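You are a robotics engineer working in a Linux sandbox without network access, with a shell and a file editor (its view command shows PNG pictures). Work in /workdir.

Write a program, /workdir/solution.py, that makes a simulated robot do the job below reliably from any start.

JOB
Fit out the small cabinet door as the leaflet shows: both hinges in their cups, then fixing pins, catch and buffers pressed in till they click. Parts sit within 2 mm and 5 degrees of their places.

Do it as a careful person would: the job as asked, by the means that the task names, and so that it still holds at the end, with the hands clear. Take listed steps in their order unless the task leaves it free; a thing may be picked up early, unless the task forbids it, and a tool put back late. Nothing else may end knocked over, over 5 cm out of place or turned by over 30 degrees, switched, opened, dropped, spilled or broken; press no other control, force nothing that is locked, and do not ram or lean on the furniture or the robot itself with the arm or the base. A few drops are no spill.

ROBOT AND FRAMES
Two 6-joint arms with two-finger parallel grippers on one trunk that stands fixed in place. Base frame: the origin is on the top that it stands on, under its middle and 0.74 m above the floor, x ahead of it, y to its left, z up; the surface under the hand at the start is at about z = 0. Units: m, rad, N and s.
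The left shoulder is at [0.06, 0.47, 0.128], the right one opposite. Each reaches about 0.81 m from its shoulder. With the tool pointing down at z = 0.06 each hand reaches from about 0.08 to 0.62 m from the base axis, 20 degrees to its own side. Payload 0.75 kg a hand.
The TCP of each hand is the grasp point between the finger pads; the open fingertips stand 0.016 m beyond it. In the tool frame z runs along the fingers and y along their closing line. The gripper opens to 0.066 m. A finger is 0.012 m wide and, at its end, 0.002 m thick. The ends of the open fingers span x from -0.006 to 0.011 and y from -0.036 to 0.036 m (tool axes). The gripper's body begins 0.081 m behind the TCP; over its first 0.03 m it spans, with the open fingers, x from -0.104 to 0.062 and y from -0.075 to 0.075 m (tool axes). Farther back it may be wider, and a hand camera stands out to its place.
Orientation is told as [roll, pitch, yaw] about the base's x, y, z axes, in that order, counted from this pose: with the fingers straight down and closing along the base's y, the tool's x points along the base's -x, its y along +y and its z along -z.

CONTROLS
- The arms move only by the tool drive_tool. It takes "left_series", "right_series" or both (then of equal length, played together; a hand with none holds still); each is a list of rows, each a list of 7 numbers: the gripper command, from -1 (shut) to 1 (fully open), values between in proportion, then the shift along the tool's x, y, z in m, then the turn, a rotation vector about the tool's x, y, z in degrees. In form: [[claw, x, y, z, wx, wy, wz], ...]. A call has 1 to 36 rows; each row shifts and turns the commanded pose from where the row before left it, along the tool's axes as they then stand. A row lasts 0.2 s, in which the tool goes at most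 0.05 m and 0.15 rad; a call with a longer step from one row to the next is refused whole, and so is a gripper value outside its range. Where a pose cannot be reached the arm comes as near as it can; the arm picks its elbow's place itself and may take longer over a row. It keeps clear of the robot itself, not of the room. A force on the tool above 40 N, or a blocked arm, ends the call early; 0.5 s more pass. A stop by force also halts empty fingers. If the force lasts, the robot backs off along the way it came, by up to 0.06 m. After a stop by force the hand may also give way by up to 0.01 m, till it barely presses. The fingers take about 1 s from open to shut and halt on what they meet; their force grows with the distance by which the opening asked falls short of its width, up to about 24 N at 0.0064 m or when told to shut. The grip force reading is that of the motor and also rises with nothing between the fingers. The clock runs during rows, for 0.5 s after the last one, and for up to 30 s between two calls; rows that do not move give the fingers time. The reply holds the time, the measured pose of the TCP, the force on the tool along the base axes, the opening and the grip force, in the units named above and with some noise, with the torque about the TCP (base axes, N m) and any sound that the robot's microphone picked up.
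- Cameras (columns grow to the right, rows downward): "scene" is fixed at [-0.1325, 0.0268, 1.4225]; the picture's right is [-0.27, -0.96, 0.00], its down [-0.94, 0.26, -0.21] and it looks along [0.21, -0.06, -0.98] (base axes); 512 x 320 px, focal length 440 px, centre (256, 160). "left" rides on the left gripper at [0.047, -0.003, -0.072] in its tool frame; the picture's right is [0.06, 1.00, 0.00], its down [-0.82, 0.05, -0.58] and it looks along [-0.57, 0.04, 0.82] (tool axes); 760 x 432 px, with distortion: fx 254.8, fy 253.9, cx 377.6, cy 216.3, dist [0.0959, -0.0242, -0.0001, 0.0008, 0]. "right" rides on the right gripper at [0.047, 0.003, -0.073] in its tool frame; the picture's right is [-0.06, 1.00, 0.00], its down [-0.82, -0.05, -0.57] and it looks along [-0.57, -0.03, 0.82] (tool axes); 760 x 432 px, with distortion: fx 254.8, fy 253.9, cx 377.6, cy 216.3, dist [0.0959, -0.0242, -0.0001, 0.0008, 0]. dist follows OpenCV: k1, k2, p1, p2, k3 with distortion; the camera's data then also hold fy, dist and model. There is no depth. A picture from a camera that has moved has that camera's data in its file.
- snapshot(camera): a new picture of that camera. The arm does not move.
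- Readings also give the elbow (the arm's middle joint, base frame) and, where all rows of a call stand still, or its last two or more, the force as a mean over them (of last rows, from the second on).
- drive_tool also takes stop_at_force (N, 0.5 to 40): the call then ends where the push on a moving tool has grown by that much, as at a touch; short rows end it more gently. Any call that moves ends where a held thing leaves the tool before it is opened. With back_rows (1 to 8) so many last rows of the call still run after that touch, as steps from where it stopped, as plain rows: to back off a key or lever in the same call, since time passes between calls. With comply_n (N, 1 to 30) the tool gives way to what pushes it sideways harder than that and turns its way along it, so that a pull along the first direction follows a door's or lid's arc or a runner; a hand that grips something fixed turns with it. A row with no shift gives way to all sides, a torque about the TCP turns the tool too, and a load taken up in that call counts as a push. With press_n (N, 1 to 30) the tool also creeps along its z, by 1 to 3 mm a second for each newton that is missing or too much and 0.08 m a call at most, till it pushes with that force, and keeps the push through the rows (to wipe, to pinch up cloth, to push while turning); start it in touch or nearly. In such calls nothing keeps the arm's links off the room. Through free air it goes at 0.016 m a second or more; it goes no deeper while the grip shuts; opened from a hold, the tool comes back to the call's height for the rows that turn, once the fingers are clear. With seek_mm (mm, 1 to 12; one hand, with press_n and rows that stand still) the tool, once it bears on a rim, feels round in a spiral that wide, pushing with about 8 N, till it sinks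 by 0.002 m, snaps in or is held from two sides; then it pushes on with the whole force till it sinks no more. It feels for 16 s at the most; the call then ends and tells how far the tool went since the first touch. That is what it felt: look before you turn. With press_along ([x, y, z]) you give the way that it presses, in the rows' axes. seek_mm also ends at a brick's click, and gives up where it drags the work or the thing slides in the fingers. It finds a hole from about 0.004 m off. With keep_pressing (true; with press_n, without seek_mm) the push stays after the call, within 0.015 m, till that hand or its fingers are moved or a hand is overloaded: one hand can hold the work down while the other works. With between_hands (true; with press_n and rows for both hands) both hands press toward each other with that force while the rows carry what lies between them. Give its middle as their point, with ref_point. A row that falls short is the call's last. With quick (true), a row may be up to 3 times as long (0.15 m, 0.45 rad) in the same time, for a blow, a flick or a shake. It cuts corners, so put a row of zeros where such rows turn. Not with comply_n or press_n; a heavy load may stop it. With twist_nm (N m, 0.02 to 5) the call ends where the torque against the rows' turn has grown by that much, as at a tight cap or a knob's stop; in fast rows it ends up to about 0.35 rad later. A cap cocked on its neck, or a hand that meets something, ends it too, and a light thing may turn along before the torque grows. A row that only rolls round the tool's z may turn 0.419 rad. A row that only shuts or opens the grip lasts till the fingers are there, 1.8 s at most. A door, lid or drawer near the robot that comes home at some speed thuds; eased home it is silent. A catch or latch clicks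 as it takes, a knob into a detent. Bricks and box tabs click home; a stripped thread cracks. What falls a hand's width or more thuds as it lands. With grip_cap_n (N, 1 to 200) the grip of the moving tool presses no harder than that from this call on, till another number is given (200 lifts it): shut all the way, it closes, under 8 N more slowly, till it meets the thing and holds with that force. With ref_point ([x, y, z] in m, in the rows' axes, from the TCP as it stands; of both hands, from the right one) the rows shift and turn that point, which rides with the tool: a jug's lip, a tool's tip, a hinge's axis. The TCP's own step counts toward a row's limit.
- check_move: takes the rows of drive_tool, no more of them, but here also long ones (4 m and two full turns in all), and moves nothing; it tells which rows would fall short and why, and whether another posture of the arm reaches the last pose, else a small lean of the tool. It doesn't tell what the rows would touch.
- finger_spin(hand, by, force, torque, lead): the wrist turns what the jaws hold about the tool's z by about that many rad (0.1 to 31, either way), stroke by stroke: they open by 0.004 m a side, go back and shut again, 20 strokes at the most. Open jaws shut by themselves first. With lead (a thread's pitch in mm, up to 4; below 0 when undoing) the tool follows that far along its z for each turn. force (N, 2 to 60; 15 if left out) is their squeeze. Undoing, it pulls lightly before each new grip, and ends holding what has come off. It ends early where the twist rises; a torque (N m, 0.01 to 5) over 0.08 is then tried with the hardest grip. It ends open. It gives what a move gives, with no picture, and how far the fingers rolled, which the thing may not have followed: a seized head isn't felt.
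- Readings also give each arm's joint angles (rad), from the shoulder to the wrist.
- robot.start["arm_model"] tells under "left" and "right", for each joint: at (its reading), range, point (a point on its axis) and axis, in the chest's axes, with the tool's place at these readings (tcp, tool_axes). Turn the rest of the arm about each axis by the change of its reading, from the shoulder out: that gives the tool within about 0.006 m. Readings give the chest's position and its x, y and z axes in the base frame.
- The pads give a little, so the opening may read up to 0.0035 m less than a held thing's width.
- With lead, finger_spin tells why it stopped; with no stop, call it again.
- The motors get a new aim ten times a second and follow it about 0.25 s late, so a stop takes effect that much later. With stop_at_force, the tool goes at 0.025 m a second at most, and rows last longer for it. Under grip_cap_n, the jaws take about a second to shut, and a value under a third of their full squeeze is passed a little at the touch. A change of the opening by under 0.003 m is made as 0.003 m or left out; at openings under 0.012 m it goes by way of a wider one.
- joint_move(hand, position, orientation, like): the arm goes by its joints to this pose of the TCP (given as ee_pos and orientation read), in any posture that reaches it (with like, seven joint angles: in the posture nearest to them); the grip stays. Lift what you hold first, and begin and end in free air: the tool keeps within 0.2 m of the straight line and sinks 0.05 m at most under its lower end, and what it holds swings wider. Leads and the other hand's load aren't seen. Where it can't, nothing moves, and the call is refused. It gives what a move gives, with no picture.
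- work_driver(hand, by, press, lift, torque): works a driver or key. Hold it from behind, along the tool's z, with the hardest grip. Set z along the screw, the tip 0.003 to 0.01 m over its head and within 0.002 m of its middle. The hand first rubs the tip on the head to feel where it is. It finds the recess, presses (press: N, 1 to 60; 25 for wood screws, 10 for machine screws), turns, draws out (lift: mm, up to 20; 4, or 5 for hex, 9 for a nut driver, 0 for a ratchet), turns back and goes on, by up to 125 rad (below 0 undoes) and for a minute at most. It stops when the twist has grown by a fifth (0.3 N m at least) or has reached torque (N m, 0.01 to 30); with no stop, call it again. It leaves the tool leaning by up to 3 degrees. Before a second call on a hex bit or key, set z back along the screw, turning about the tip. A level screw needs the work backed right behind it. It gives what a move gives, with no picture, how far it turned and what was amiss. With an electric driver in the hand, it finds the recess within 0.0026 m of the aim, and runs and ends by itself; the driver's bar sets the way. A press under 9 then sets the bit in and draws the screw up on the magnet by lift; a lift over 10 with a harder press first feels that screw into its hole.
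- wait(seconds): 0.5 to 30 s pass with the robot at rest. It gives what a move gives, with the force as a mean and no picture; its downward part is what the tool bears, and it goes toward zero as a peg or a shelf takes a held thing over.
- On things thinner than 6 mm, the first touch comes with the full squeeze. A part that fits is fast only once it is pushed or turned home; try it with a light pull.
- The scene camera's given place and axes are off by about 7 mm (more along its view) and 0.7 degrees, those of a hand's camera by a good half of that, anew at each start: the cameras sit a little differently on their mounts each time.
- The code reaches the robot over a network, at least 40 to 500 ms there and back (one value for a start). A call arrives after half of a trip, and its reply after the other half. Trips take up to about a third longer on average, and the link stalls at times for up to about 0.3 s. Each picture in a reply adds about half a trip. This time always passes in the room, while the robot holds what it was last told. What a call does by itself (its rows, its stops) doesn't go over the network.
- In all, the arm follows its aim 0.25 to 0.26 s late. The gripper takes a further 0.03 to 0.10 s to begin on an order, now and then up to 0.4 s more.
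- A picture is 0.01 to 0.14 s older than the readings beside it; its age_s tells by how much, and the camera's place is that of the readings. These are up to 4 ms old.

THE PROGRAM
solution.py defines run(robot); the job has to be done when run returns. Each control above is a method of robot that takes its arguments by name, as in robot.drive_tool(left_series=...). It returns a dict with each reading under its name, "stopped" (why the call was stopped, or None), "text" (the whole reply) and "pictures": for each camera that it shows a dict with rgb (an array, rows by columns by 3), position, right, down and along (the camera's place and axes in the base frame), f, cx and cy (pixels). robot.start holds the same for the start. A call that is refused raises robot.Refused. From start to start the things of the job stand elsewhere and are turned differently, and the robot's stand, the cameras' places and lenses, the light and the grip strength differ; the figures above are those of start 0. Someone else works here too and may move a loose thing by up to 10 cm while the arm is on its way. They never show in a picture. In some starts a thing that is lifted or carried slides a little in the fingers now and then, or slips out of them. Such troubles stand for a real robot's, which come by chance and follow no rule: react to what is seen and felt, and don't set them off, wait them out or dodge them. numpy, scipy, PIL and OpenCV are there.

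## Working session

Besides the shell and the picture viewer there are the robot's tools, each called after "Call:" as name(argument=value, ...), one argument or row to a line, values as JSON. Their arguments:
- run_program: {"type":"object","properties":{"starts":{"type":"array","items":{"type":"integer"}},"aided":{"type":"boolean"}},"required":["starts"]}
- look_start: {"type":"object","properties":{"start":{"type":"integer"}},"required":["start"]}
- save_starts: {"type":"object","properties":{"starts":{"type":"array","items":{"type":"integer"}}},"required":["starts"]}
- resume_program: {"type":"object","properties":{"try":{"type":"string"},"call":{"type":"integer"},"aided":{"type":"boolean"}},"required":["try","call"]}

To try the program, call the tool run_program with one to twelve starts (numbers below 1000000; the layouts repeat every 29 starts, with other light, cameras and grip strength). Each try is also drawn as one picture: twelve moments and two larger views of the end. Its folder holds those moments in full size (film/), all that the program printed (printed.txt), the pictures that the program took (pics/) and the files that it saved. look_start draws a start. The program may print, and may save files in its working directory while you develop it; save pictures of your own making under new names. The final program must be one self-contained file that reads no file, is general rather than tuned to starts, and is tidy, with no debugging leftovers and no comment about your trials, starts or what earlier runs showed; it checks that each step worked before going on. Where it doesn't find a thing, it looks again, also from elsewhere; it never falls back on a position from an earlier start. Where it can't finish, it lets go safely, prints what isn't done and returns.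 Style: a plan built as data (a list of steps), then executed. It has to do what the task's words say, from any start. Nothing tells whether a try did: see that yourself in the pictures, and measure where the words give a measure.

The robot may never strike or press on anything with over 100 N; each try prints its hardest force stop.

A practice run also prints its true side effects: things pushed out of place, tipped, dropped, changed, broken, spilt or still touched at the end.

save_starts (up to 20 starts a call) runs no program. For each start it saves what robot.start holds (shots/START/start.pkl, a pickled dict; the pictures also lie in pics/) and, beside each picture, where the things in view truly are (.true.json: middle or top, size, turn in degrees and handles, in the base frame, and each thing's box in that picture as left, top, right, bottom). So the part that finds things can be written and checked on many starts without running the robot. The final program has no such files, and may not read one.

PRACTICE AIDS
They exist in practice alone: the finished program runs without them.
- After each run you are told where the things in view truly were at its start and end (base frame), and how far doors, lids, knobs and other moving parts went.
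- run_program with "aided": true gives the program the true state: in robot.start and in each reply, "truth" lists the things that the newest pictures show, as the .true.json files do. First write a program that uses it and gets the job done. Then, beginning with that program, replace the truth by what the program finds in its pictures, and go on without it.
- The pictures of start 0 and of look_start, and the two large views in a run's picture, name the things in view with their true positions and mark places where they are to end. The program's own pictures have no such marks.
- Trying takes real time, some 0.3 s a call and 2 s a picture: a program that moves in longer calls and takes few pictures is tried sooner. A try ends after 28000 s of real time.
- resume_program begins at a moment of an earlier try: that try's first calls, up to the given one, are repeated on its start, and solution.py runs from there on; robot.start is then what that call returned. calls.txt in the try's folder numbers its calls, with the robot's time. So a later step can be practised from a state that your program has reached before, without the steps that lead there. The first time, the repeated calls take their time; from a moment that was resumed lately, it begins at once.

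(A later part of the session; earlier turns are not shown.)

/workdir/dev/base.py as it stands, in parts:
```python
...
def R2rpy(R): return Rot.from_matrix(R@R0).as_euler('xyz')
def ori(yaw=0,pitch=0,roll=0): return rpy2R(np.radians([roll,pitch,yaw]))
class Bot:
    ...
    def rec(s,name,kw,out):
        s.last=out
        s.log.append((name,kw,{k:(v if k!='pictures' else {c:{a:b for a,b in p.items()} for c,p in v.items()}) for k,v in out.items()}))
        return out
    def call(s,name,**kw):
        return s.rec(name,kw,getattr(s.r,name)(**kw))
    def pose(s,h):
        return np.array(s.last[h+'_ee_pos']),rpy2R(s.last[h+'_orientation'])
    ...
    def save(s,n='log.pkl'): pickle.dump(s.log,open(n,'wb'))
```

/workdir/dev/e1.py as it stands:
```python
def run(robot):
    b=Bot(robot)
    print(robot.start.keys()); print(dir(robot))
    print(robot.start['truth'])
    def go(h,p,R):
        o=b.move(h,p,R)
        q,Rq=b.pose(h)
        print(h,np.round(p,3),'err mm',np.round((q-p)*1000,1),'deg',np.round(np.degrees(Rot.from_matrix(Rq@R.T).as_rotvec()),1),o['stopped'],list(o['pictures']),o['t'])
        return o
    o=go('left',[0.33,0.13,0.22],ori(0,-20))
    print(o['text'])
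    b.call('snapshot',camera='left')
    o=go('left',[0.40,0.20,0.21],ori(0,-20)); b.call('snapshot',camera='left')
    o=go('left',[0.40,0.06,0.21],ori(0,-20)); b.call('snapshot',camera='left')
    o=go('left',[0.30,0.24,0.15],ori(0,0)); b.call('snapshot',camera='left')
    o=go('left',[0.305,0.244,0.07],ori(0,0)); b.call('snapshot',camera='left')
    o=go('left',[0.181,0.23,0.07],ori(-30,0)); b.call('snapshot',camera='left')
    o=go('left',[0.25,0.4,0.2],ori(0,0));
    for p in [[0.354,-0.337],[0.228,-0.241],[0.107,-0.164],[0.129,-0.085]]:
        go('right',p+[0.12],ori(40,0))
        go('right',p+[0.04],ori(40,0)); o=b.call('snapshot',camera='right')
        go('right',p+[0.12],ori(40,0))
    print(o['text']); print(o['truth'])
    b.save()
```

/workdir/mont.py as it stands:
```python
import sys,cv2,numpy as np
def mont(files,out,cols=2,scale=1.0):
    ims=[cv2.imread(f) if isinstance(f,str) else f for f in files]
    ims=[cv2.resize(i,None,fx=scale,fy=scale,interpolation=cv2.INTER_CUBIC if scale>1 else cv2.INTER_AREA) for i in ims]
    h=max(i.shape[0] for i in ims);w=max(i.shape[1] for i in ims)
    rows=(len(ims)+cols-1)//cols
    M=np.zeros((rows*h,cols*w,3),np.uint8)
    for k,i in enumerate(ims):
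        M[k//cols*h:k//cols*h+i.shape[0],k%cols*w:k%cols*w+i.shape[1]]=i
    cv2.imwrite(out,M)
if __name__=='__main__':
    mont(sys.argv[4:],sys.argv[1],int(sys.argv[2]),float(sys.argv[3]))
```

Call:
run_program(
  starts=[1],
  aided=true,
)

```text
start 1: the program crashed; ended at 3 s after 2 calls; force stops 0; side effects: none; picture: runs/003_start1/film.png
truly, at the start (base frame, m): pin-on hinge middle [0.181, 0.23, 0.015], turned 0.0 degrees; pin-on hinge middle [0.305, 0.244, 0.015], turned -118.0 degrees; fixing pin middle [0.139, -0.283, 0.006], turned -126.0 degrees; fixing pin middle [0.043, -0.238, 0.006], turned 64.0 degrees; fixing pin middle [0.354, -0.337, 0.006], turned 114.0 degrees; fixing pin middle [0.129, -0.085, 0.006], turned 89.0 degrees; door buffer middle [0.152, -0.342, 0.008], turned -138.0 degrees; door buffer middle [0.228, -0.241, 0.008], turned -109.0 degrees; press-in catch middle [0.107, -0.164, 0.008], turned -69.0 degrees; cabinet door leaflet middle [0.544, 0.131, 0.133], turned -82.0 degrees; fittings box leaflet middle [0.509, 0.87, 0.133], turned -90.0 degrees
truly, at the end (base frame, m): pin-on hinge middle [0.181, 0.23, 0.015], turned 0.0 degrees; pin-on hinge middle [0.305, 0.244, 0.015], turned -118.0 degrees; fixing pin middle [0.139, -0.283, 0.006], turned -126.0 degrees; fixing pin middle [0.043, -0.238, 0.006], turned 64.0 degrees; fixing pin middle [0.354, -0.337, 0.006], turned 114.0 degrees; fixing pin middle [0.129, -0.085, 0.006], turned 89.0 degrees; door buffer middle [0.152, -0.342, 0.008], turned -138.0 degrees; door buffer middle [0.228, -0.241, 0.008], turned -109.0 degrees; press-in catch middle [0.107, -0.164, 0.008], turned -69.0 degrees; small cabinet door middle [0.28, 0.025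, 0.009], turned -90.0 degrees; cabinet door leaflet middle [0.544, 0.131, 0.133], turned -82.0 degrees
6], 'size': [0.012, 0.012, 0.023], 'yaw': 114.0, 'tilt': 90, 'foot_top_z': [0.0, 0.012]}, {'name': 'fixing pin', 'centre': [0.129, -0.085, 0.006], 'size': [0.012, 0.012, 0.023], 'yaw': 89.0, 'tilt': 90, 'foot_top_z': [0.0, 0.012]}, {'name': 'door buffer', 'centre': [0.152, -0.342, 0.008], 'size': [0.015, 0.015, 0.02], 'yaw': -138.0, 'tilt': 90, 'foot_top_z': [0.0, 0.015]}, {'name': 'door buffer', 'centre': [0.228, -0.241, 0.008], 'size': [0.015, 0.015, 0.02], 'yaw': -109.0, 'tilt': 90, 'foot_top_z': [0.0, 0.015]}, {'name': 'press-in catch', 'centre': [0.107, -0.164, 0.008], 'size': [0.046, 0.016, 0.023], 'yaw': -69.0, 'tilt': 90, 'foot_top_z': [0.0, 0.016]}, {'name': 'cabinet door leaflet', 'centre': [0.544, 0.131, 0.133], 'size': [0.42, 0.193, 0.265], 'yaw': -82.0, 'tilt': 0, 'foot_top_z': [0.0, 0.265]}, {'name': 'fittings box leaflet', 'centre': [0.509, 0.87, 0.133], 'size': [0.42, 0.193, 0.265], 'yaw': -90.0, 'tilt': 0, 'foot_top_z': [0.0, 0.265]}]
left [0.33 0.13 0.22] err mm [ 0.   1.3 -1.7] deg [ 0.6 -0.1  0.1] None [] 2.4
t: 2.4
left_ee_pos: [0.33, 0.1313, 0.2183]
left_orientation: [0.012, -0.351, -0.003]
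left_wrist_force: [-1.8, 4.0, -1.6]
left_ft_torque: [-0.06, -0.02, -0.01]
left_grip_width: 0.066
left_grip_force: 0.1
left_joint angles: [1.037, 0.124, 0.0, 1.489, -0.312, 1.365, 1.073]
left_elbow: [0.1091, 0.3871, 0.4181]
right_ee_pos: [0.3955, -0.4542, 0.2415]
right_orientation: [-0.002, 0.009, 0.002]
right_wrist_force: [-0.3, 0.3, 0.8]
right_ft_torque: [0.0, 0.06, 0.0]
right_grip_width: 0.066
right_grip_force: 0.1
right_joint angles: [0.049, -0.072, 0.0, 1.611, -0.002, 1.613, 0.045]
right_elbow: [0.098, -0.468, 0.4321]
left joints allow a turn about the tool's z of: [4.014, -1.92]
chest position: [0.0, 0.0, 0.128]
chest axes: [[1.0, 0.0, 0.0], [0.0, 1.0, 0.0], [0.0, 0.0, 1.0]]
Traceback (most recent call last):
  File "solution.py", line 43, in run
    o=go('left',[0.40,0.20,0.21],ori(0,-20)); b.call('snapshot',camera='left')
  File "solution.py", line 36, in go
    o=b.move(h,p,R)
  File "solution.py", line 26, in move
    p0,Ra=s.pose(h)
          ~~~~~~^^^
  File "solution.py", line 17, in pose
    return np.array(s.last[h+'_ee_pos']),rpy2R(s.last[h+'_orientation'])
                    ~~~~~~^^^^^^^^^^^^^
KeyError: 'left_ee_pos'
```

```bash
cd /workdir; sed -i "s/^        s.last=out/        if 'left_ee_pos' in out: s.last=out/" dev/base.py; sed -i "s/    print(robot.start\['truth'\])//; s/; print(o\['truth'\])/; print(o.keys())/" dev/e1.py; cat dev/base.py dev/e1.py > solution.py; head -c 600 runs/003_start1/printed.txt; ls runs/003_start1
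```

```text
dict_keys(['stopped', 'text', 't', 'left_ee_pos', 'left_orientation', 'left_wrist_force', 'left_ft_torque', 'left_grip_width', 'left_grip_force', 'left_joint angles', 'left_elbow', 'right_ee_pos', 'right_orientation', 'right_wrist_force', 'right_ft_torque', 'right_grip_width', 'right_grip_force', 'right_joint angles', 'right_elbow', 'chest position', 'chest axes', 'truth', 'pictures', 'arm_model'])
['Refused', '__class__', '__delattr__', '__dict__', '__dir__', '__doc__', '__eq__', '__firstlineno__', '__format__', '__ge__', '__getattr__', '__getattribute__', '__getstate__', '__gt__', '__hash__'calls.txt
film
film.png
pics
printed.txt
solution.py
```

Call:
run_program(
  starts=[1],
  aided=true,
)

```text
start 1: the program ran to its end; ended at 30 s after 29 calls; force stops 0; side effects: none; picture: runs/004_start1/film.png
truly, at the start (base frame, m): pin-on hinge middle [0.181, 0.23, 0.015], turned 0.0 degrees; pin-on hinge middle [0.305, 0.244, 0.015], turned -118.0 degrees; fixing pin middle [0.139, -0.283, 0.006], turned -126.0 degrees; fixing pin middle [0.043, -0.238, 0.006], turned 64.0 degrees; fixing pin middle [0.354, -0.337, 0.006], turned 114.0 degrees; fixing pin middle [0.129, -0.085, 0.006], turned 89.0 degrees; door buffer middle [0.152, -0.342, 0.008], turned -138.0 degrees; door buffer middle [0.228, -0.241, 0.008], turned -109.0 degrees; press-in catch middle [0.107, -0.164, 0.008], turned -69.0 degrees; cabinet door leaflet middle [0.544, 0.131, 0.133], turned -82.0 degrees; fittings box leaflet middle [0.509, 0.87, 0.133], turned -90.0 degrees
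truly, at the end (base frame, m): pin-on hinge middle [0.181, 0.23, 0.015], turned 0.0 degrees; pin-on hinge middle [0.305, 0.244, 0.015], turned -118.0 degrees; fixing pin middle [0.139, -0.283, 0.006], turned -126.0 degrees; fixing pin middle [0.043, -0.238, 0.006], turned 64.0 degrees; fixing pin middle [0.354, -0.337, 0.006], turned 114.0 degrees; fixing pin middle [0.129, -0.085, 0.006], turned 89.0 degrees; door buffer middle [0.152, -0.342, 0.008], turned -138.0 degrees; door buffer middle [0.228, -0.241, 0.008], turned -109.0 degrees; press-in catch middle [0.107, -0.164, 0.008], turned -69.0 degrees; small cabinet door middle [0.28, 0.025, 0.009], turned -90.0 degrees; cabinet door leaflet middle [0.544, 0.131, 0.133], turned -82.0 degrees
__weakref__', '_answer', '_n', 'start']
left [0.33 0.13 0.22] err mm [ 0.3  1.1 -1.8] deg [ 0.6 -0.2 -0.2] None [] 2.5
t: 2.5
left_ee_pos: [0.3303, 0.1311, 0.2182]
left_orientation: [0.012, -0.353, -0.007]
left_wrist_force: [-1.8, 4.0, -1.7]
left_ft_torque: [-0.07, -0.02, -0.01]
left_grip_width: 0.066
left_grip_force: 0.1
left_joint angles: [1.037, 0.124, 0.0, 1.489, -0.314, 1.363, 1.072]
left_elbow: [0.1091, 0.3871, 0.4181]
right_ee_pos: [0.3955, -0.4542, 0.2415]
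right_orientation: [-0.002, 0.009, 0.002]
right_wrist_force: [-0.3, 0.3, 0.8]
right_ft_torque: [0.0, 0.06, 0.0]
right_grip_width: 0.066
right_grip_force: 0.1
right_joint angles: [0.049, -0.072, 0.0, 1.611, -0.002, 1.613, 0.045]
right_elbow: [0.098, -0.468, 0.4321]
left joints allow a turn about the tool's z of: [4.014, -1.92]
chest position: [0.0, 0.0, 0.128]
chest axes: [[1.0, 0.0, 0.0], [0.0, 1.0, 0.0], [0.0, 0.0, 1.0]]
left [0.4  0.2  0.21] err mm [ 1.4 -2.6 -9.1] deg [ 1.2  0.8 -0.1] None [] 4.1
left [0.4  0.06 0.21] err mm [-2.1  3.2  9. ] deg [-1.1 -0.9 -0. ] None [] 6.0
left [0.3  0.24 0.15] err mm [ 4.9 -5.3 -2.7] deg [0.7 0.6 0.2] None [] 8.2
left [0.305 0.244 0.07 ] err mm [-2.1  2.1 10.9] deg [-1.3 -1.   0.2] None [] 9.6
left [0.181 0.23  0.07 ] err mm [ 1.4  0.6 -8.3] deg [1.4 0.6 0.6] None [] 11.7
left [0.25 0.4  0.2 ] err mm [-5.3 -0.6 -4.9] deg [-0.7  0.7 -1. ] None [] 13.9
right [ 0.354 -0.337  0.12 ] err mm [ 0.5 -0.8  5.7] deg [ 0.  -0.7 -0.6] None [] 15.9
right [ 0.354 -0.337  0.04 ] err mm [3.9 2.9 0. ] deg [-0.1 -0.3  0.5] None [] 17.2
right [ 0.354 -0.337  0.12 ] err mm [ -4.9  -4.4 -14.3] deg [-0.6  2.   0.1] None [] 18.8
right [ 0.228 -0.241  0.12 ] err mm [4.8 1.2 4.5] deg [-0.  -1.1  0.1] None [] 20.3
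right [ 0.228 -0.241  0.04 ] err mm [-1.3  2.5  9.6] deg [ 0.5 -1.2 -0.1] None [] 21.7
right [ 0.228 -0.241  0.12 ] err mm [ -5.5  -0.9 -15.3] deg [-1.4  1.2 -0.1] None [] 23.1
right [ 0.107 -0.164  0.12 ] err mm [ 23.  -16.6   5.8] deg [ 0.9 -0.6 -0.1] None [] 24.6
right [ 0.107 -0.164  0.04 ] err mm [ 22.5 -16.3  85.1] deg [ 0.8 -0.6 -0.1] None [] 25.5
right [ 0.107 -0.164  0.12 ] err mm [ 22.5 -16.    5.2] deg [ 0.8 -0.6 -0.1] None [] 26.8
right [ 0.129 -0.085  0.12 ] err mm [  0.5 -94.9   5.3] deg [ 0.9 -0.6 -0.1] None [] 27.7
right [ 0.129 -0.085  0.04 ] err mm [  0.4 -94.7  85.5] deg [ 0.9 -0.6 -0.1] None [] 28.6
right [ 0.129 -0.085  0.12 ] err mm [  0.4 -94.5   5.5] deg [ 0.9 -0.6 -0.1] None [] 29.9
taken
dict_keys(['stopped', 'text', 'taken', 'truth', 'pictures'])
```

```bash
cd /workdir; ls runs/004_start1 runs/004_start1/pics; python3 - <<'E'
import pickle
L=pickle.load(open('/workdir/runs/004_start1/log.pkl','rb'))
for i in (21,22,25): print(i,L[i][0],L[i][2]['stopped'],[l for l in L[i][2]['text'].split('\n') if not l.startswith(('left','chest'))])
import cv2
k=0
ims=[o['pictures'] for n,kw,o in L if n=='snapshot']
from mont import mont
ims=[cv2.rotate(list(p.values())[0]['rgb'][:,:,::-1],cv2.ROTATE_180) for p in ims]
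mont(ims[:4],'v/a.png',2,1.25)
mont(ims[4:8],'v/b.png',2,1.25)
E
```

```text
runs/004_start1:
calls.txt
film
film.png
log.pkl
pics
printed.txt
solution.py

runs/004_start1/pics:
000_left.json
000_left.png
000_right.json
000_right.png
000_scene.json
000_scene.png
002_left.json
002_left.png
004_left.json
004_left.png
007_left.json
007_left.png
009_left.json
009_left.png
011_left.json
011_left.png
014_left.json
014_left.png
019_right.json
019_right.png
023_right.json
023_right.png
028_right.json
028_right.png
033_right.json
033_right.png
21 drive_tool None ['t: 24.6', 'right_ee_pos: [0.13, -0.1806, 0.1258]', 'right_orientation: [0.005, -0.018, 0.696]', 'right_wrist_force: [-0.8, -3.5, -1.5]', 'right_ft_torque: [0.1, -0.03, 0.01]', 'right_grip_width: 0.066', 'right_grip_force: 0.0', 'right_joint angles: [1.337, -0.148, 0.0, 2.087, -0.005, 1.185, 0.642]', 'right_elbow: [0.063, -0.456, 0.4341]', "right hand out of reach, approached as far as the arm can: row 4 (row 4: the arm would meet the robot's body; short by 0.023 m and 0.0 rad)", "right joints allow a turn about the tool's z of: [2.269, -3.665]"]
22 drive_tool None ['t: 25.5', 'right_ee_pos: [0.1295, -0.1803, 0.1251]', 'right_orientation: [0.004, -0.016, 0.696]', 'right_wrist_force: [-0.7, -2.6, 0.3]', 'right_ft_torque: [-0.05, 0.03, 0.01]', 'right_grip_width: 0.066', 'right_grip_force: 0.1', 'right_joint angles: [1.34, -0.145, 0.0, 2.087, -0.007, 1.185, 0.646]', 'right_elbow: [0.064, -0.455, 0.4339]', "right hand out of reach, approached as far as the arm can: row 1 (row 1: the arm would meet the robot's body; short by 0.026 m and 0.0 rad)", "right joints allow a turn about the tool's z of: [2.269, -1.222]"]
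25 drive_tool None ['t: 27.7', 'right_ee_pos: [0.1295, -0.1799, 0.1253]', 'right_orientation: [0.005, -0.018, 0.696]', 'right_wrist_force: [-0.6, -1.6, 0.7]', 'right_ft_torque: [-0.09, 0.05, 0.0]', 'right_grip_width: 0.066', 'right_grip_force: 0.0', 'right_joint angles: [1.34, -0.145, 0.0, 2.086, -0.007, 1.185, 0.646]', 'right_elbow: [0.064, -0.455, 0.4331]', "right hand out of reach, approached as far as the arm can: row 1 (row 1: the arm would meet the robot's body; short by 0.031 m and 0.0 rad)", "right joints allow a turn about the tool's z of: [2.269, -1.222]"]
```

View /workdir/v/a.png

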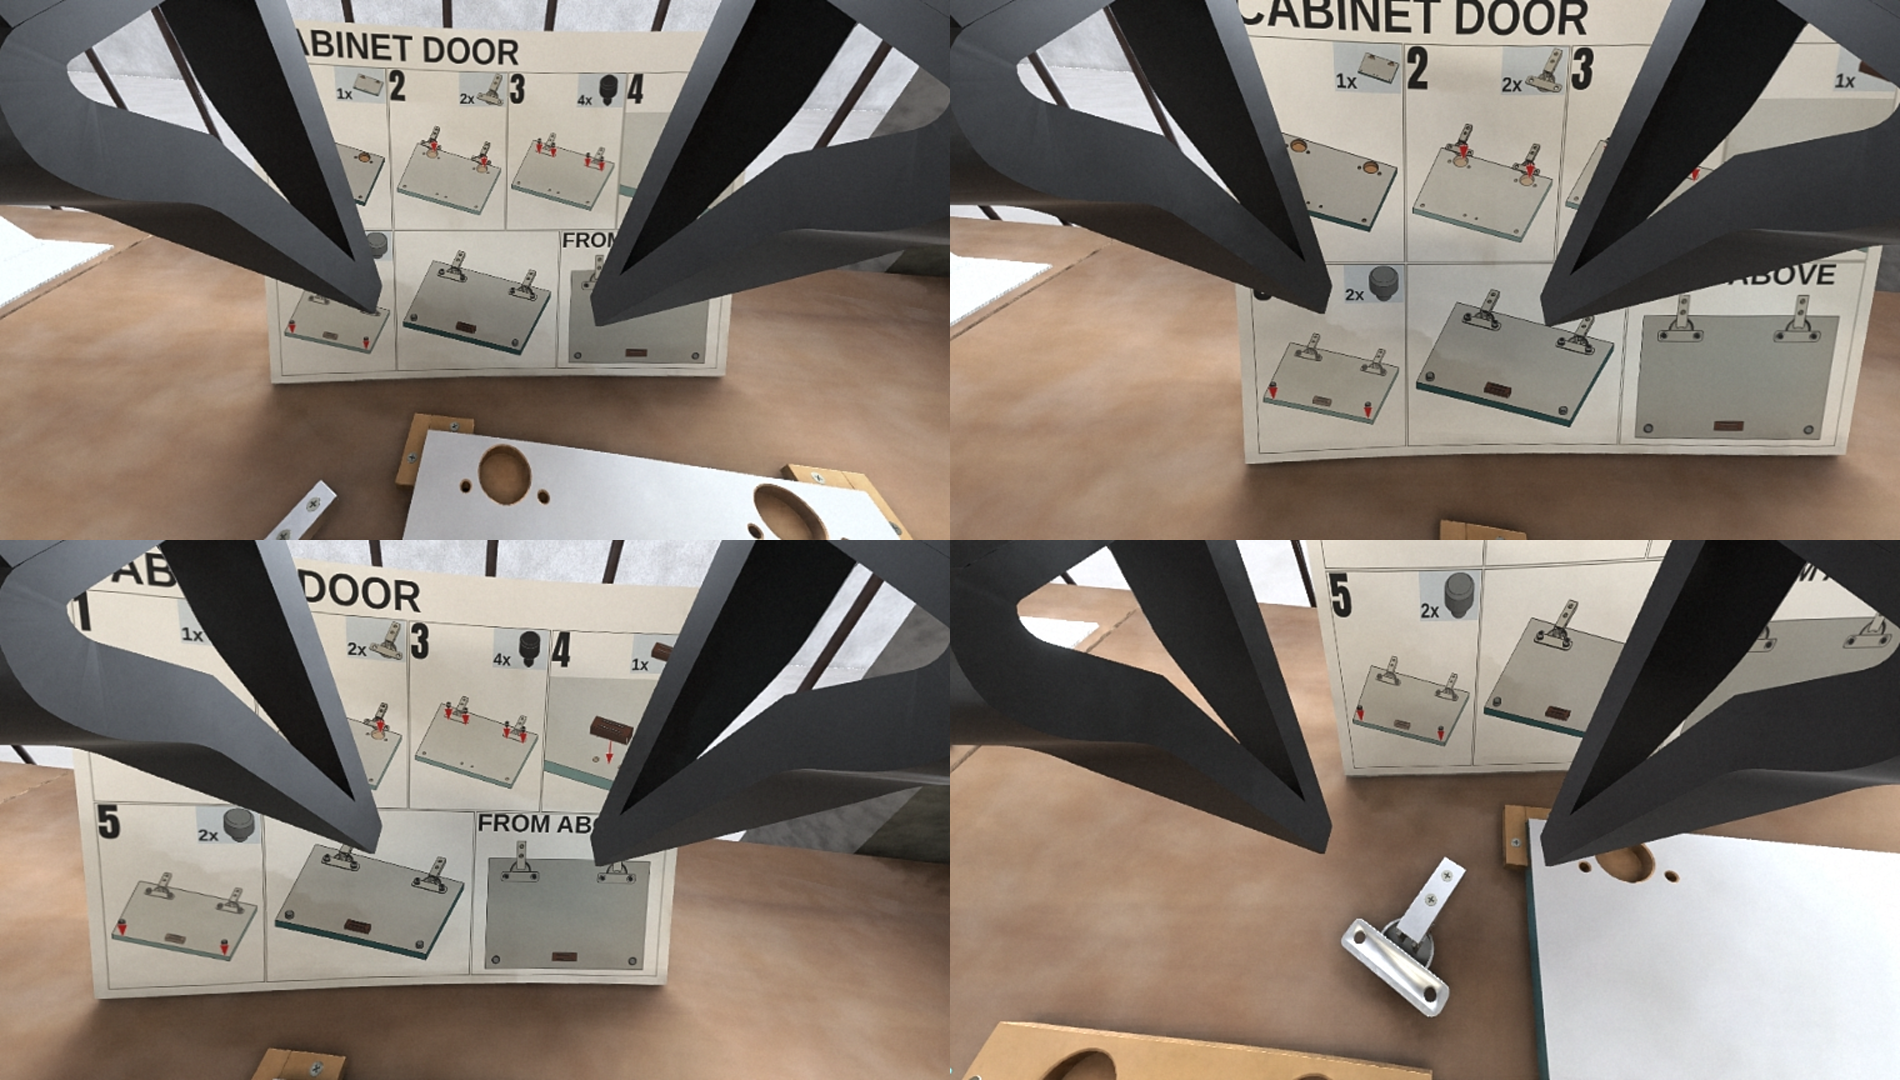

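View /workdir/v/b.png

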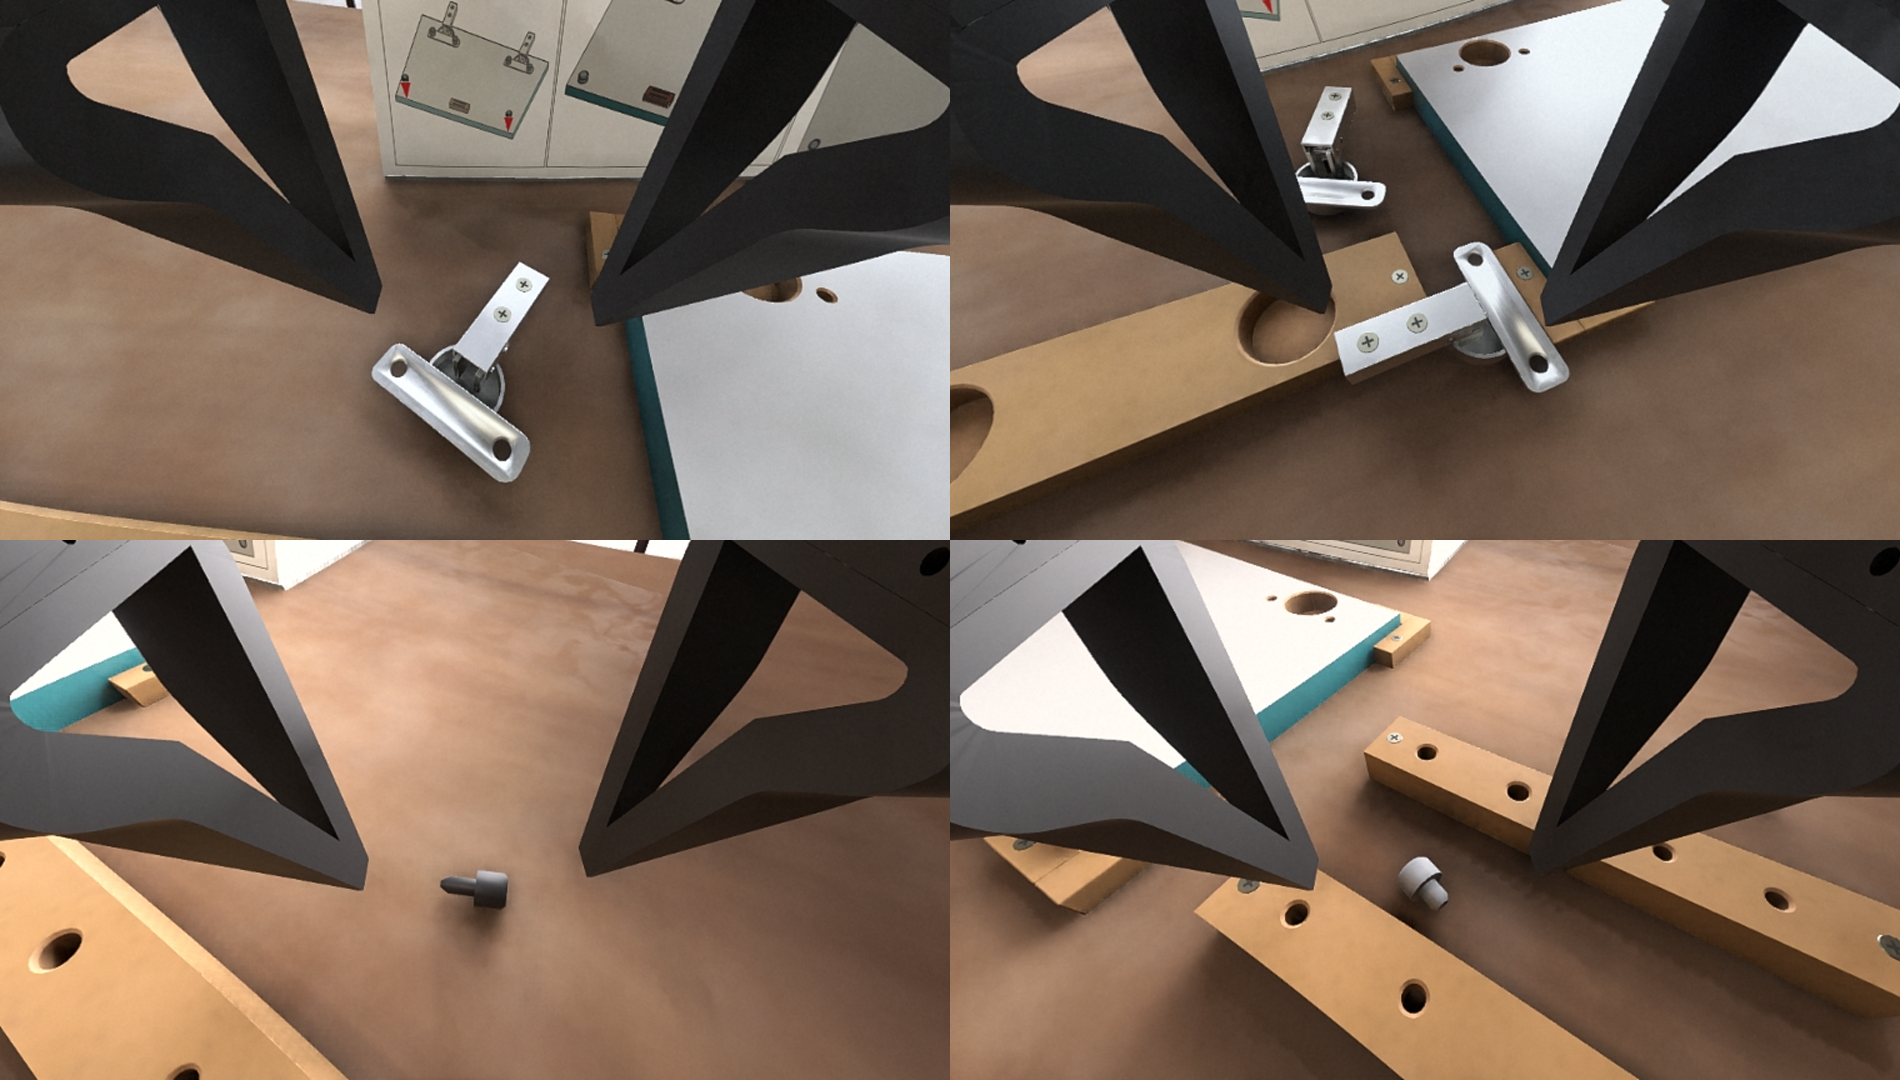

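```bash
cd /workdir; cat >> dev/base.py <<'E'
class Bot2(Bot):
    def __init__(s,robot):
        super().__init__(robot); s.cmd={h:s.pose(h) for h in('left','right')}
    def jmove(s,h,p,R,**kw):
        o=s.call('joint_move',hand=h,position=[float(x) for x in p],orientation=[float(x) for x in R2rpy(R)],**kw)
        s.cmd[h]=(np.array(p,float),R); o=s.log[-1][2]; o['cmd']=dict(s.cmd); return o
    def go(s,h,p,R,step=0.04,still=0,**kw):
        rows=s.rows(*s.cmd[h],np.array(p,float),R,s.claw[h],step)+[[s.claw[h],0,0,0,0,0,0]]*still
        for i in range(0,len(rows),36): o=s.call('drive_tool',**{h+'_series':rows[i:i+36]},**kw)
        s.cmd[h]=(np.array(p,float),R); o=s.log[-1][2]; o['cmd']=dict(s.cmd)
        x=[l for l in o['text'].split('\n') if 'out of reach' in l]
        if x or o['stopped']: print('!!',h,p,x,o['stopped'])
        return o
    def snap(s,h):
        s.call('snapshot',camera=h); s.log[-1][2]['read']=s.last; s.log[-1][2]['cmd']=dict(s.cmd); return s.log[-1][2]['pictures'][h]
E
cat > dev/e2.py <<'E'
def run(robot):
    b=Bot2(robot); rng=np.random.default_rng(0)
    t0=time.time()
    for h,sg in(('right',-1),('left',1)):
        o=b.jmove(h,[0.3,sg*0.25,0.2],ori(-sg*40)); 
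        if h=='right':
            print(o['text'])
            for tgt,R in (([0.107,-0.164,0.12],ori(40)),([0.107,-0.164,0.03],ori(90)),([0.4,0.2,0.03],ori(40))):
                o=robot.check_move(right_series=b.rows(*b.cmd[h],np.array(tgt),R,1,0.1,1)); print({k:v for k,v in o.items() if k!='truth'})
        p=np.array([0.3,sg*0.1,0.15]);R=ori(-sg*45)
        b.go(h,p,R)
        for ax in range(3):
            for d in [0.002]*8+[-0.002]*12+[0.004]:
                p=p+np.eye(3)[ax]*d; b.go(h,p,R)
        for k in range(26):
            p=np.array([rng.uniform(0.22,0.31),sg*rng.uniform(-0.02,0.13),rng.uniform(0.10,0.2)])
            az=-sg*rng.uniform(35,75)
            if k<13: R=ori(az,rng.uniform(-15,15))@Rot.from_euler('z',rng.uniform(-60,60),degrees=True).as_matrix()
            else: R=ori(az,rng.uniform(-45,-25))@Rot.from_euler('z',sg*rng.uniform(110,165),degrees=True).as_matrix(); p[2]+=0.02
            b.go(h,p,R,still=2); b.snap(h)
        b.jmove(h,[0.3,sg*0.45,0.25],ori(0))
    print(time.time()-t0)
    b.save()
E
cat dev/base.py dev/e2.py > solution.py
```

```text
(no output)
```

Call:
run_program(
  starts=[1,12],
  aided=true,
)

```text
start 1: the program ran to its end; ended at 267 s after 239 calls; force stops 0; side effects: none; picture: runs/005_start1/film.png
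truly, at the start (base frame, m): pin-on hinge middle [0.181, 0.23, 0.015], turned 0.0 degrees; pin-on hinge middle [0.305, 0.244, 0.015], turned -118.0 degrees; fixing pin middle [0.139, -0.283, 0.006], turned -126.0 degrees; fixing pin middle [0.043, -0.238, 0.006], turned 64.0 degrees; fixing pin middle [0.354, -0.337, 0.006], turned 114.0 degrees; fixing pin middle [0.129, -0.085, 0.006], turned 89.0 degrees; door buffer middle [0.152, -0.342, 0.008], turned -138.0 degrees; door buffer middle [0.228, -0.241, 0.008], turned -109.0 degrees; press-in catch middle [0.107, -0.164, 0.008], turned -69.0 degrees; cabinet door leaflet middle [0.544, 0.131, 0.133], turned -82.0 degrees; fittings box leaflet middle [0.509, 0.87, 0.133], turned -90.0 degrees
truly, at the end (base frame, m): pin-on hinge middle [0.181, 0.23, 0.015], turned 0.0 degrees; pin-on hinge middle [0.305, 0.244, 0.015], turned -118.0 degrees; fixing pin middle [0.139, -0.283, 0.006], turned -126.0 degrees; fixing pin middle [0.043, -0.238, 0.006], turned 64.0 degrees; fixing pin middle [0.354, -0.337, 0.006], turned 114.0 degrees; fixing pin middle [0.129, -0.085, 0.006], turned 89.0 degrees; door buffer middle [0.152, -0.342, 0.008], turned -138.0 degrees; door buffer middle [0.228, -0.241, 0.008], turned -109.0 degrees; press-in catch middle [0.107, -0.164, 0.008], turned -69.0 degrees; cabinet door leaflet middle [0.544, 0.131, 0.133], turned -82.0 degrees
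0.11, 0.1, 0.02]
right_grip_width: 0.066
right_grip_force: 0.1
right_joint angles: [0.738, -0.075, 0.0, 1.784, 0.0, 1.468, 0.045]
right_elbow: [0.087, -0.445, 0.4321]
chest position: [0.0, 0.0, 0.128]
chest axes: [[1.0, 0.0, 0.0], [0.0, 1.0, 0.0], [0.0, 0.0, 1.0]]
{'stopped': None, 'text': "right hand would fall short: row 3 (row 3: the arm would meet the robot's body; short by 0.024 m and 0.0 rad; no clear posture reaches the last pose from here; it does with the tool turned by [-0.175, 0.192, 0.0] rad about the base axes)", 'right hand would fall short': "row 3 (row 3: the arm would meet the robot's body; short by 0.024 m and 0.0 rad; no clear posture reaches the last pose from here; it does with the tool turned by [-0.175, 0.192, 0.0] rad about the base axes)", 'pictures': {}}
{'stopped': None, 'text': "right hand would fall short: row 3 (row 3: the arm would meet the robot's body; short by 0.029 m and 0.087 rad; no clear posture reaches the last pose from here; it does with the tool turned by [-0.192, 0.192, 0.0] rad about the base axes)", 'right hand would fall short': "row 3 (row 3: the arm would meet the robot's body; short by 0.029 m and 0.087 rad; no clear posture reaches the last pose from here; it does with the tool turned by [-0.192, 0.192, 0.0] rad about the base axes)", 'pictures': {}}
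{'stopped': None, 'text': 'right hand would fall short: row 4, 5 (row 4: the arm is stretched; short by 0.087 m and 0.0 rad; no clear posture reaches the last pose from here)', 'right hand would fall short': 'row 4, 5 (row 4: the arm is stretched; short by 0.087 m and 0.0 rad; no clear posture reaches the last pose from here)', 'pictures': {}}
!! right [0.29716638 0.01496216 0.17296554] ['right hand out of reach, approached as far as the arm can: row 11 (row 11: joint 5 at its end (1 is at the shoulder); short by 0.003 m and 0.035 rad)'] None
!! right [ 0.23338876 -0.12589432  0.20899356] ['right hand out of reach, approached as far as the arm can: row 6 (row 6: joint 6 at its end (1 is at the shoulder); short by 0.006 m and 0.035 rad)'] None
!! right [ 0.22364596 -0.08980093  0.18143732] ['right hand out of reach, approached as far as the arm can: row 4 (row 4: joint 6 at its end (1 is at the shoulder); short by 0.007 m and 0.087 rad)'] None
!! right [ 0.28821559 -0.05691381  0.21291042] ['right hand out of reach, approached as far as the arm can: row 1 (row 1: joint 6 at its end (1 is at the shoulder); short by 0.031 m and 0.035 rad)'] None
291.2515711784363

start 12: the program ran to its end; ended at 251 s after 239 calls; force stops 0; side effects: none; picture: runs/005_start12/film.png
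truly, at the start (base frame, m): pin-on hinge middle [0.076, 0.234, 0.015], turned -130.0 degrees; pin-on hinge middle [0.276, 0.278, 0.013], turned -56.0 degrees; fixing pin middle [0.352, -0.306, 0.006], turned -154.0 degrees; fixing pin middle [0.228, -0.452, 0.006], turned -45.0 degrees; door buffer middle [0.248, -0.403, 0.008], turned 37.0 degrees; press-in catch middle [0.137, -0.216, 0.008], turned 27.0 degrees; fittings box leaflet middle [0.509, 0.87, 0.133], turned -90.0 degrees
truly, at the end (base frame, m): pin-on hinge middle [0.076, 0.234, 0.015], turned -130.0 degrees; pin-on hinge middle [0.276, 0.278, 0.013], turned -56.0 degrees; fixing pin middle [0.112, -0.279, 0.006], turned 148.0 degrees; fixing pin middle [0.145, 0.05, 0.006], turned 108.0 degrees; fixing pin middle [0.352, -0.306, 0.006], turned -154.0 degrees; fixing pin middle [0.228, -0.452, 0.006], turned -45.0 degrees; door buffer middle [0.098, -0.059, 0.008], turned 0.0 degrees; door buffer middle [0.248, -0.403, 0.008], turned 37.0 degrees; press-in catch middle [0.137, -0.216, 0.008], turned 27.0 degrees
0.08, 0.01]
right_grip_width: 0.066
right_grip_force: 0.1
right_joint angles: [0.74, -0.106, 0.0, 1.787, -0.003, 1.464, 0.049]
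right_elbow: [0.0799, -0.452, 0.4329]
chest position: [-0.0, 0.0, 0.1281]
chest axes: [[1.0, 0.0, 0.0], [0.0, 1.0, 0.0], [0.0, 0.0, 1.0]]
{'stopped': None, 'text': "right hand would fall short: row 3 (row 3: the arm would meet the robot's body; short by 0.026 m and 0.0 rad; no clear posture reaches the last pose from here; it does with the tool turned by [-0.175, 0.192, 0.0] rad about the base axes)", 'right hand would fall short': "row 3 (row 3: the arm would meet the robot's body; short by 0.026 m and 0.0 rad; no clear posture reaches the last pose from here; it does with the tool turned by [-0.175, 0.192, 0.0] rad about the base axes)", 'pictures': {}}
{'stopped': None, 'text': "right hand would fall short: row 3 (row 3: the arm would meet the robot's body; short by 0.031 m and 0.105 rad; no clear posture reaches the last pose from here; it does with the tool turned by [-0.192, 0.192, 0.0] rad about the base axes)", 'right hand would fall short': "row 3 (row 3: the arm would meet the robot's body; short by 0.031 m and 0.105 rad; no clear posture reaches the last pose from here; it does with the tool turned by [-0.192, 0.192, 0.0] rad about the base axes)", 'pictures': {}}
{'stopped': None, 'text': 'right hand would fall short: row 4, 5 (row 4: the arm is stretched; short by 0.088 m and 0.0 rad; no clear posture reaches the last pose from here)', 'right hand would fall short': 'row 4, 5 (row 4: the arm is stretched; short by 0.088 m and 0.0 rad; no clear posture reaches the last pose from here)', 'pictures': {}}
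!! right [0.29716638 0.01496216 0.17296554] ['right hand out of reach, approached as far as the arm can: row 11 (row 11: joint 5 at its end (1 is at the shoulder); short by 0.004 m and 0.052 rad)'] None
!! right [ 0.23338876 -0.12589432  0.20899356] ['right hand out of reach, approached as far as the arm can: row 6 (row 6: joint 6 at its end (1 is at the shoulder); short by 0.006 m and 0.035 rad)'] None
!! right [ 0.22364596 -0.08980093  0.18143732] ['right hand out of reach, approached as far as the arm can: row 4 (row 4: joint 6 at its end (1 is at the shoulder); short by 0.006 m and 0.087 rad)'] None
!! right [ 0.28821559 -0.05691381  0.21291042] ['right hand out of reach, approached as far as the arm can: row 1 (row 1: joint 6 at its end (1 is at the shoulder); short by 0.032 m and 0.035 rad)'] None
282.9153206348419
```

```bash
cd /workdir; ls runs; cat runs/005*/printed.txt | cut -c1-900 | tail -12
```

```text
002_start1
003_start1
004_start1
005_start1
005_start12
right_joint angles: [0.74, -0.106, 0.0, 1.787, -0.003, 1.464, 0.049]
right_elbow: [0.0799, -0.452, 0.4329]
chest position: [-0.0, 0.0, 0.1281]
chest axes: [[1.0, 0.0, 0.0], [0.0, 1.0, 0.0], [0.0, 0.0, 1.0]]
{'stopped': None, 'text': "right hand would fall short: row 3 (row 3: the arm would meet the robot's body; short by 0.026 m and 0.0 rad; no clear posture reaches the last pose from here; it does with the tool turned by [-0.175, 0.192, 0.0] rad about the base axes)", 'right hand would fall short': "row 3 (row 3: the arm would meet the robot's body; short by 0.026 m and 0.0 rad; no clear posture reaches the last pose from here; it does with the tool turned by [-0.175, 0.192, 0.0] rad about the base axes)", 'pictures': {}}
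{'stopped': None, 'text': "right hand would fall short: row 3 (row 3: the arm would meet the robot's body; short by 0.031 m and 0.105 rad; no clear posture reaches the last pose from here; it does with the tool turned by [-0.192, 0.192, 0.0] rad about the base axes)", 'right hand would fall short': "row 3 (row 3: the arm would meet the robot's body; short by 0.031 m and 0.105 rad; no clear posture reaches the last pose from here; it does with the tool turned by [-0.192, 0.192, 0.0] rad about the base axes)", 'pictures': {}}
{'stopped': None, 'text': 'right hand would fall short: row 4, 5 (row 4: the arm is stretched; short by 0.088 m and 0.0 rad; no clear posture reaches the last pose from here)', 'right hand would fall short': 'row 4, 5 (row 4: the arm is stretched; short by 0.088 m and 0.0 rad; no clear posture reaches the last pose from here)', 'pictures': {}}
!! right [0.29716638 0.01496216 0.17296554] ['right hand out of reach, approached as far as the arm can: row 11 (row 11: joint 5 at its end (1 is at the shoulder); short by 0.004 m and 0.052 rad)'] None
!! right [ 0.23338876 -0.12589432  0.20899356] ['right hand out of reach, approached as far as the arm can: row 6 (row 6: joint 6 at its end (1 is at the shoulder); short by 0.006 m and 0.035 rad)'] None
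!! right [ 0.22364596 -0.08980093  0.18143732] ['right hand out of reach, approached as far as the arm can: row 4 (row 4: joint 6 at its end (1 is at the shoulder); short by 0.006 m and 0.087 rad)'] None
!! right [ 0.28821559 -0.05691381  0.21291042] ['right hand out of reach, approached as far as the arm can: row 1 (row 1: joint 6 at its end (1 is at the shoulder); short by 0.032 m and 0.035 rad)'] None
282.9153206348419
```

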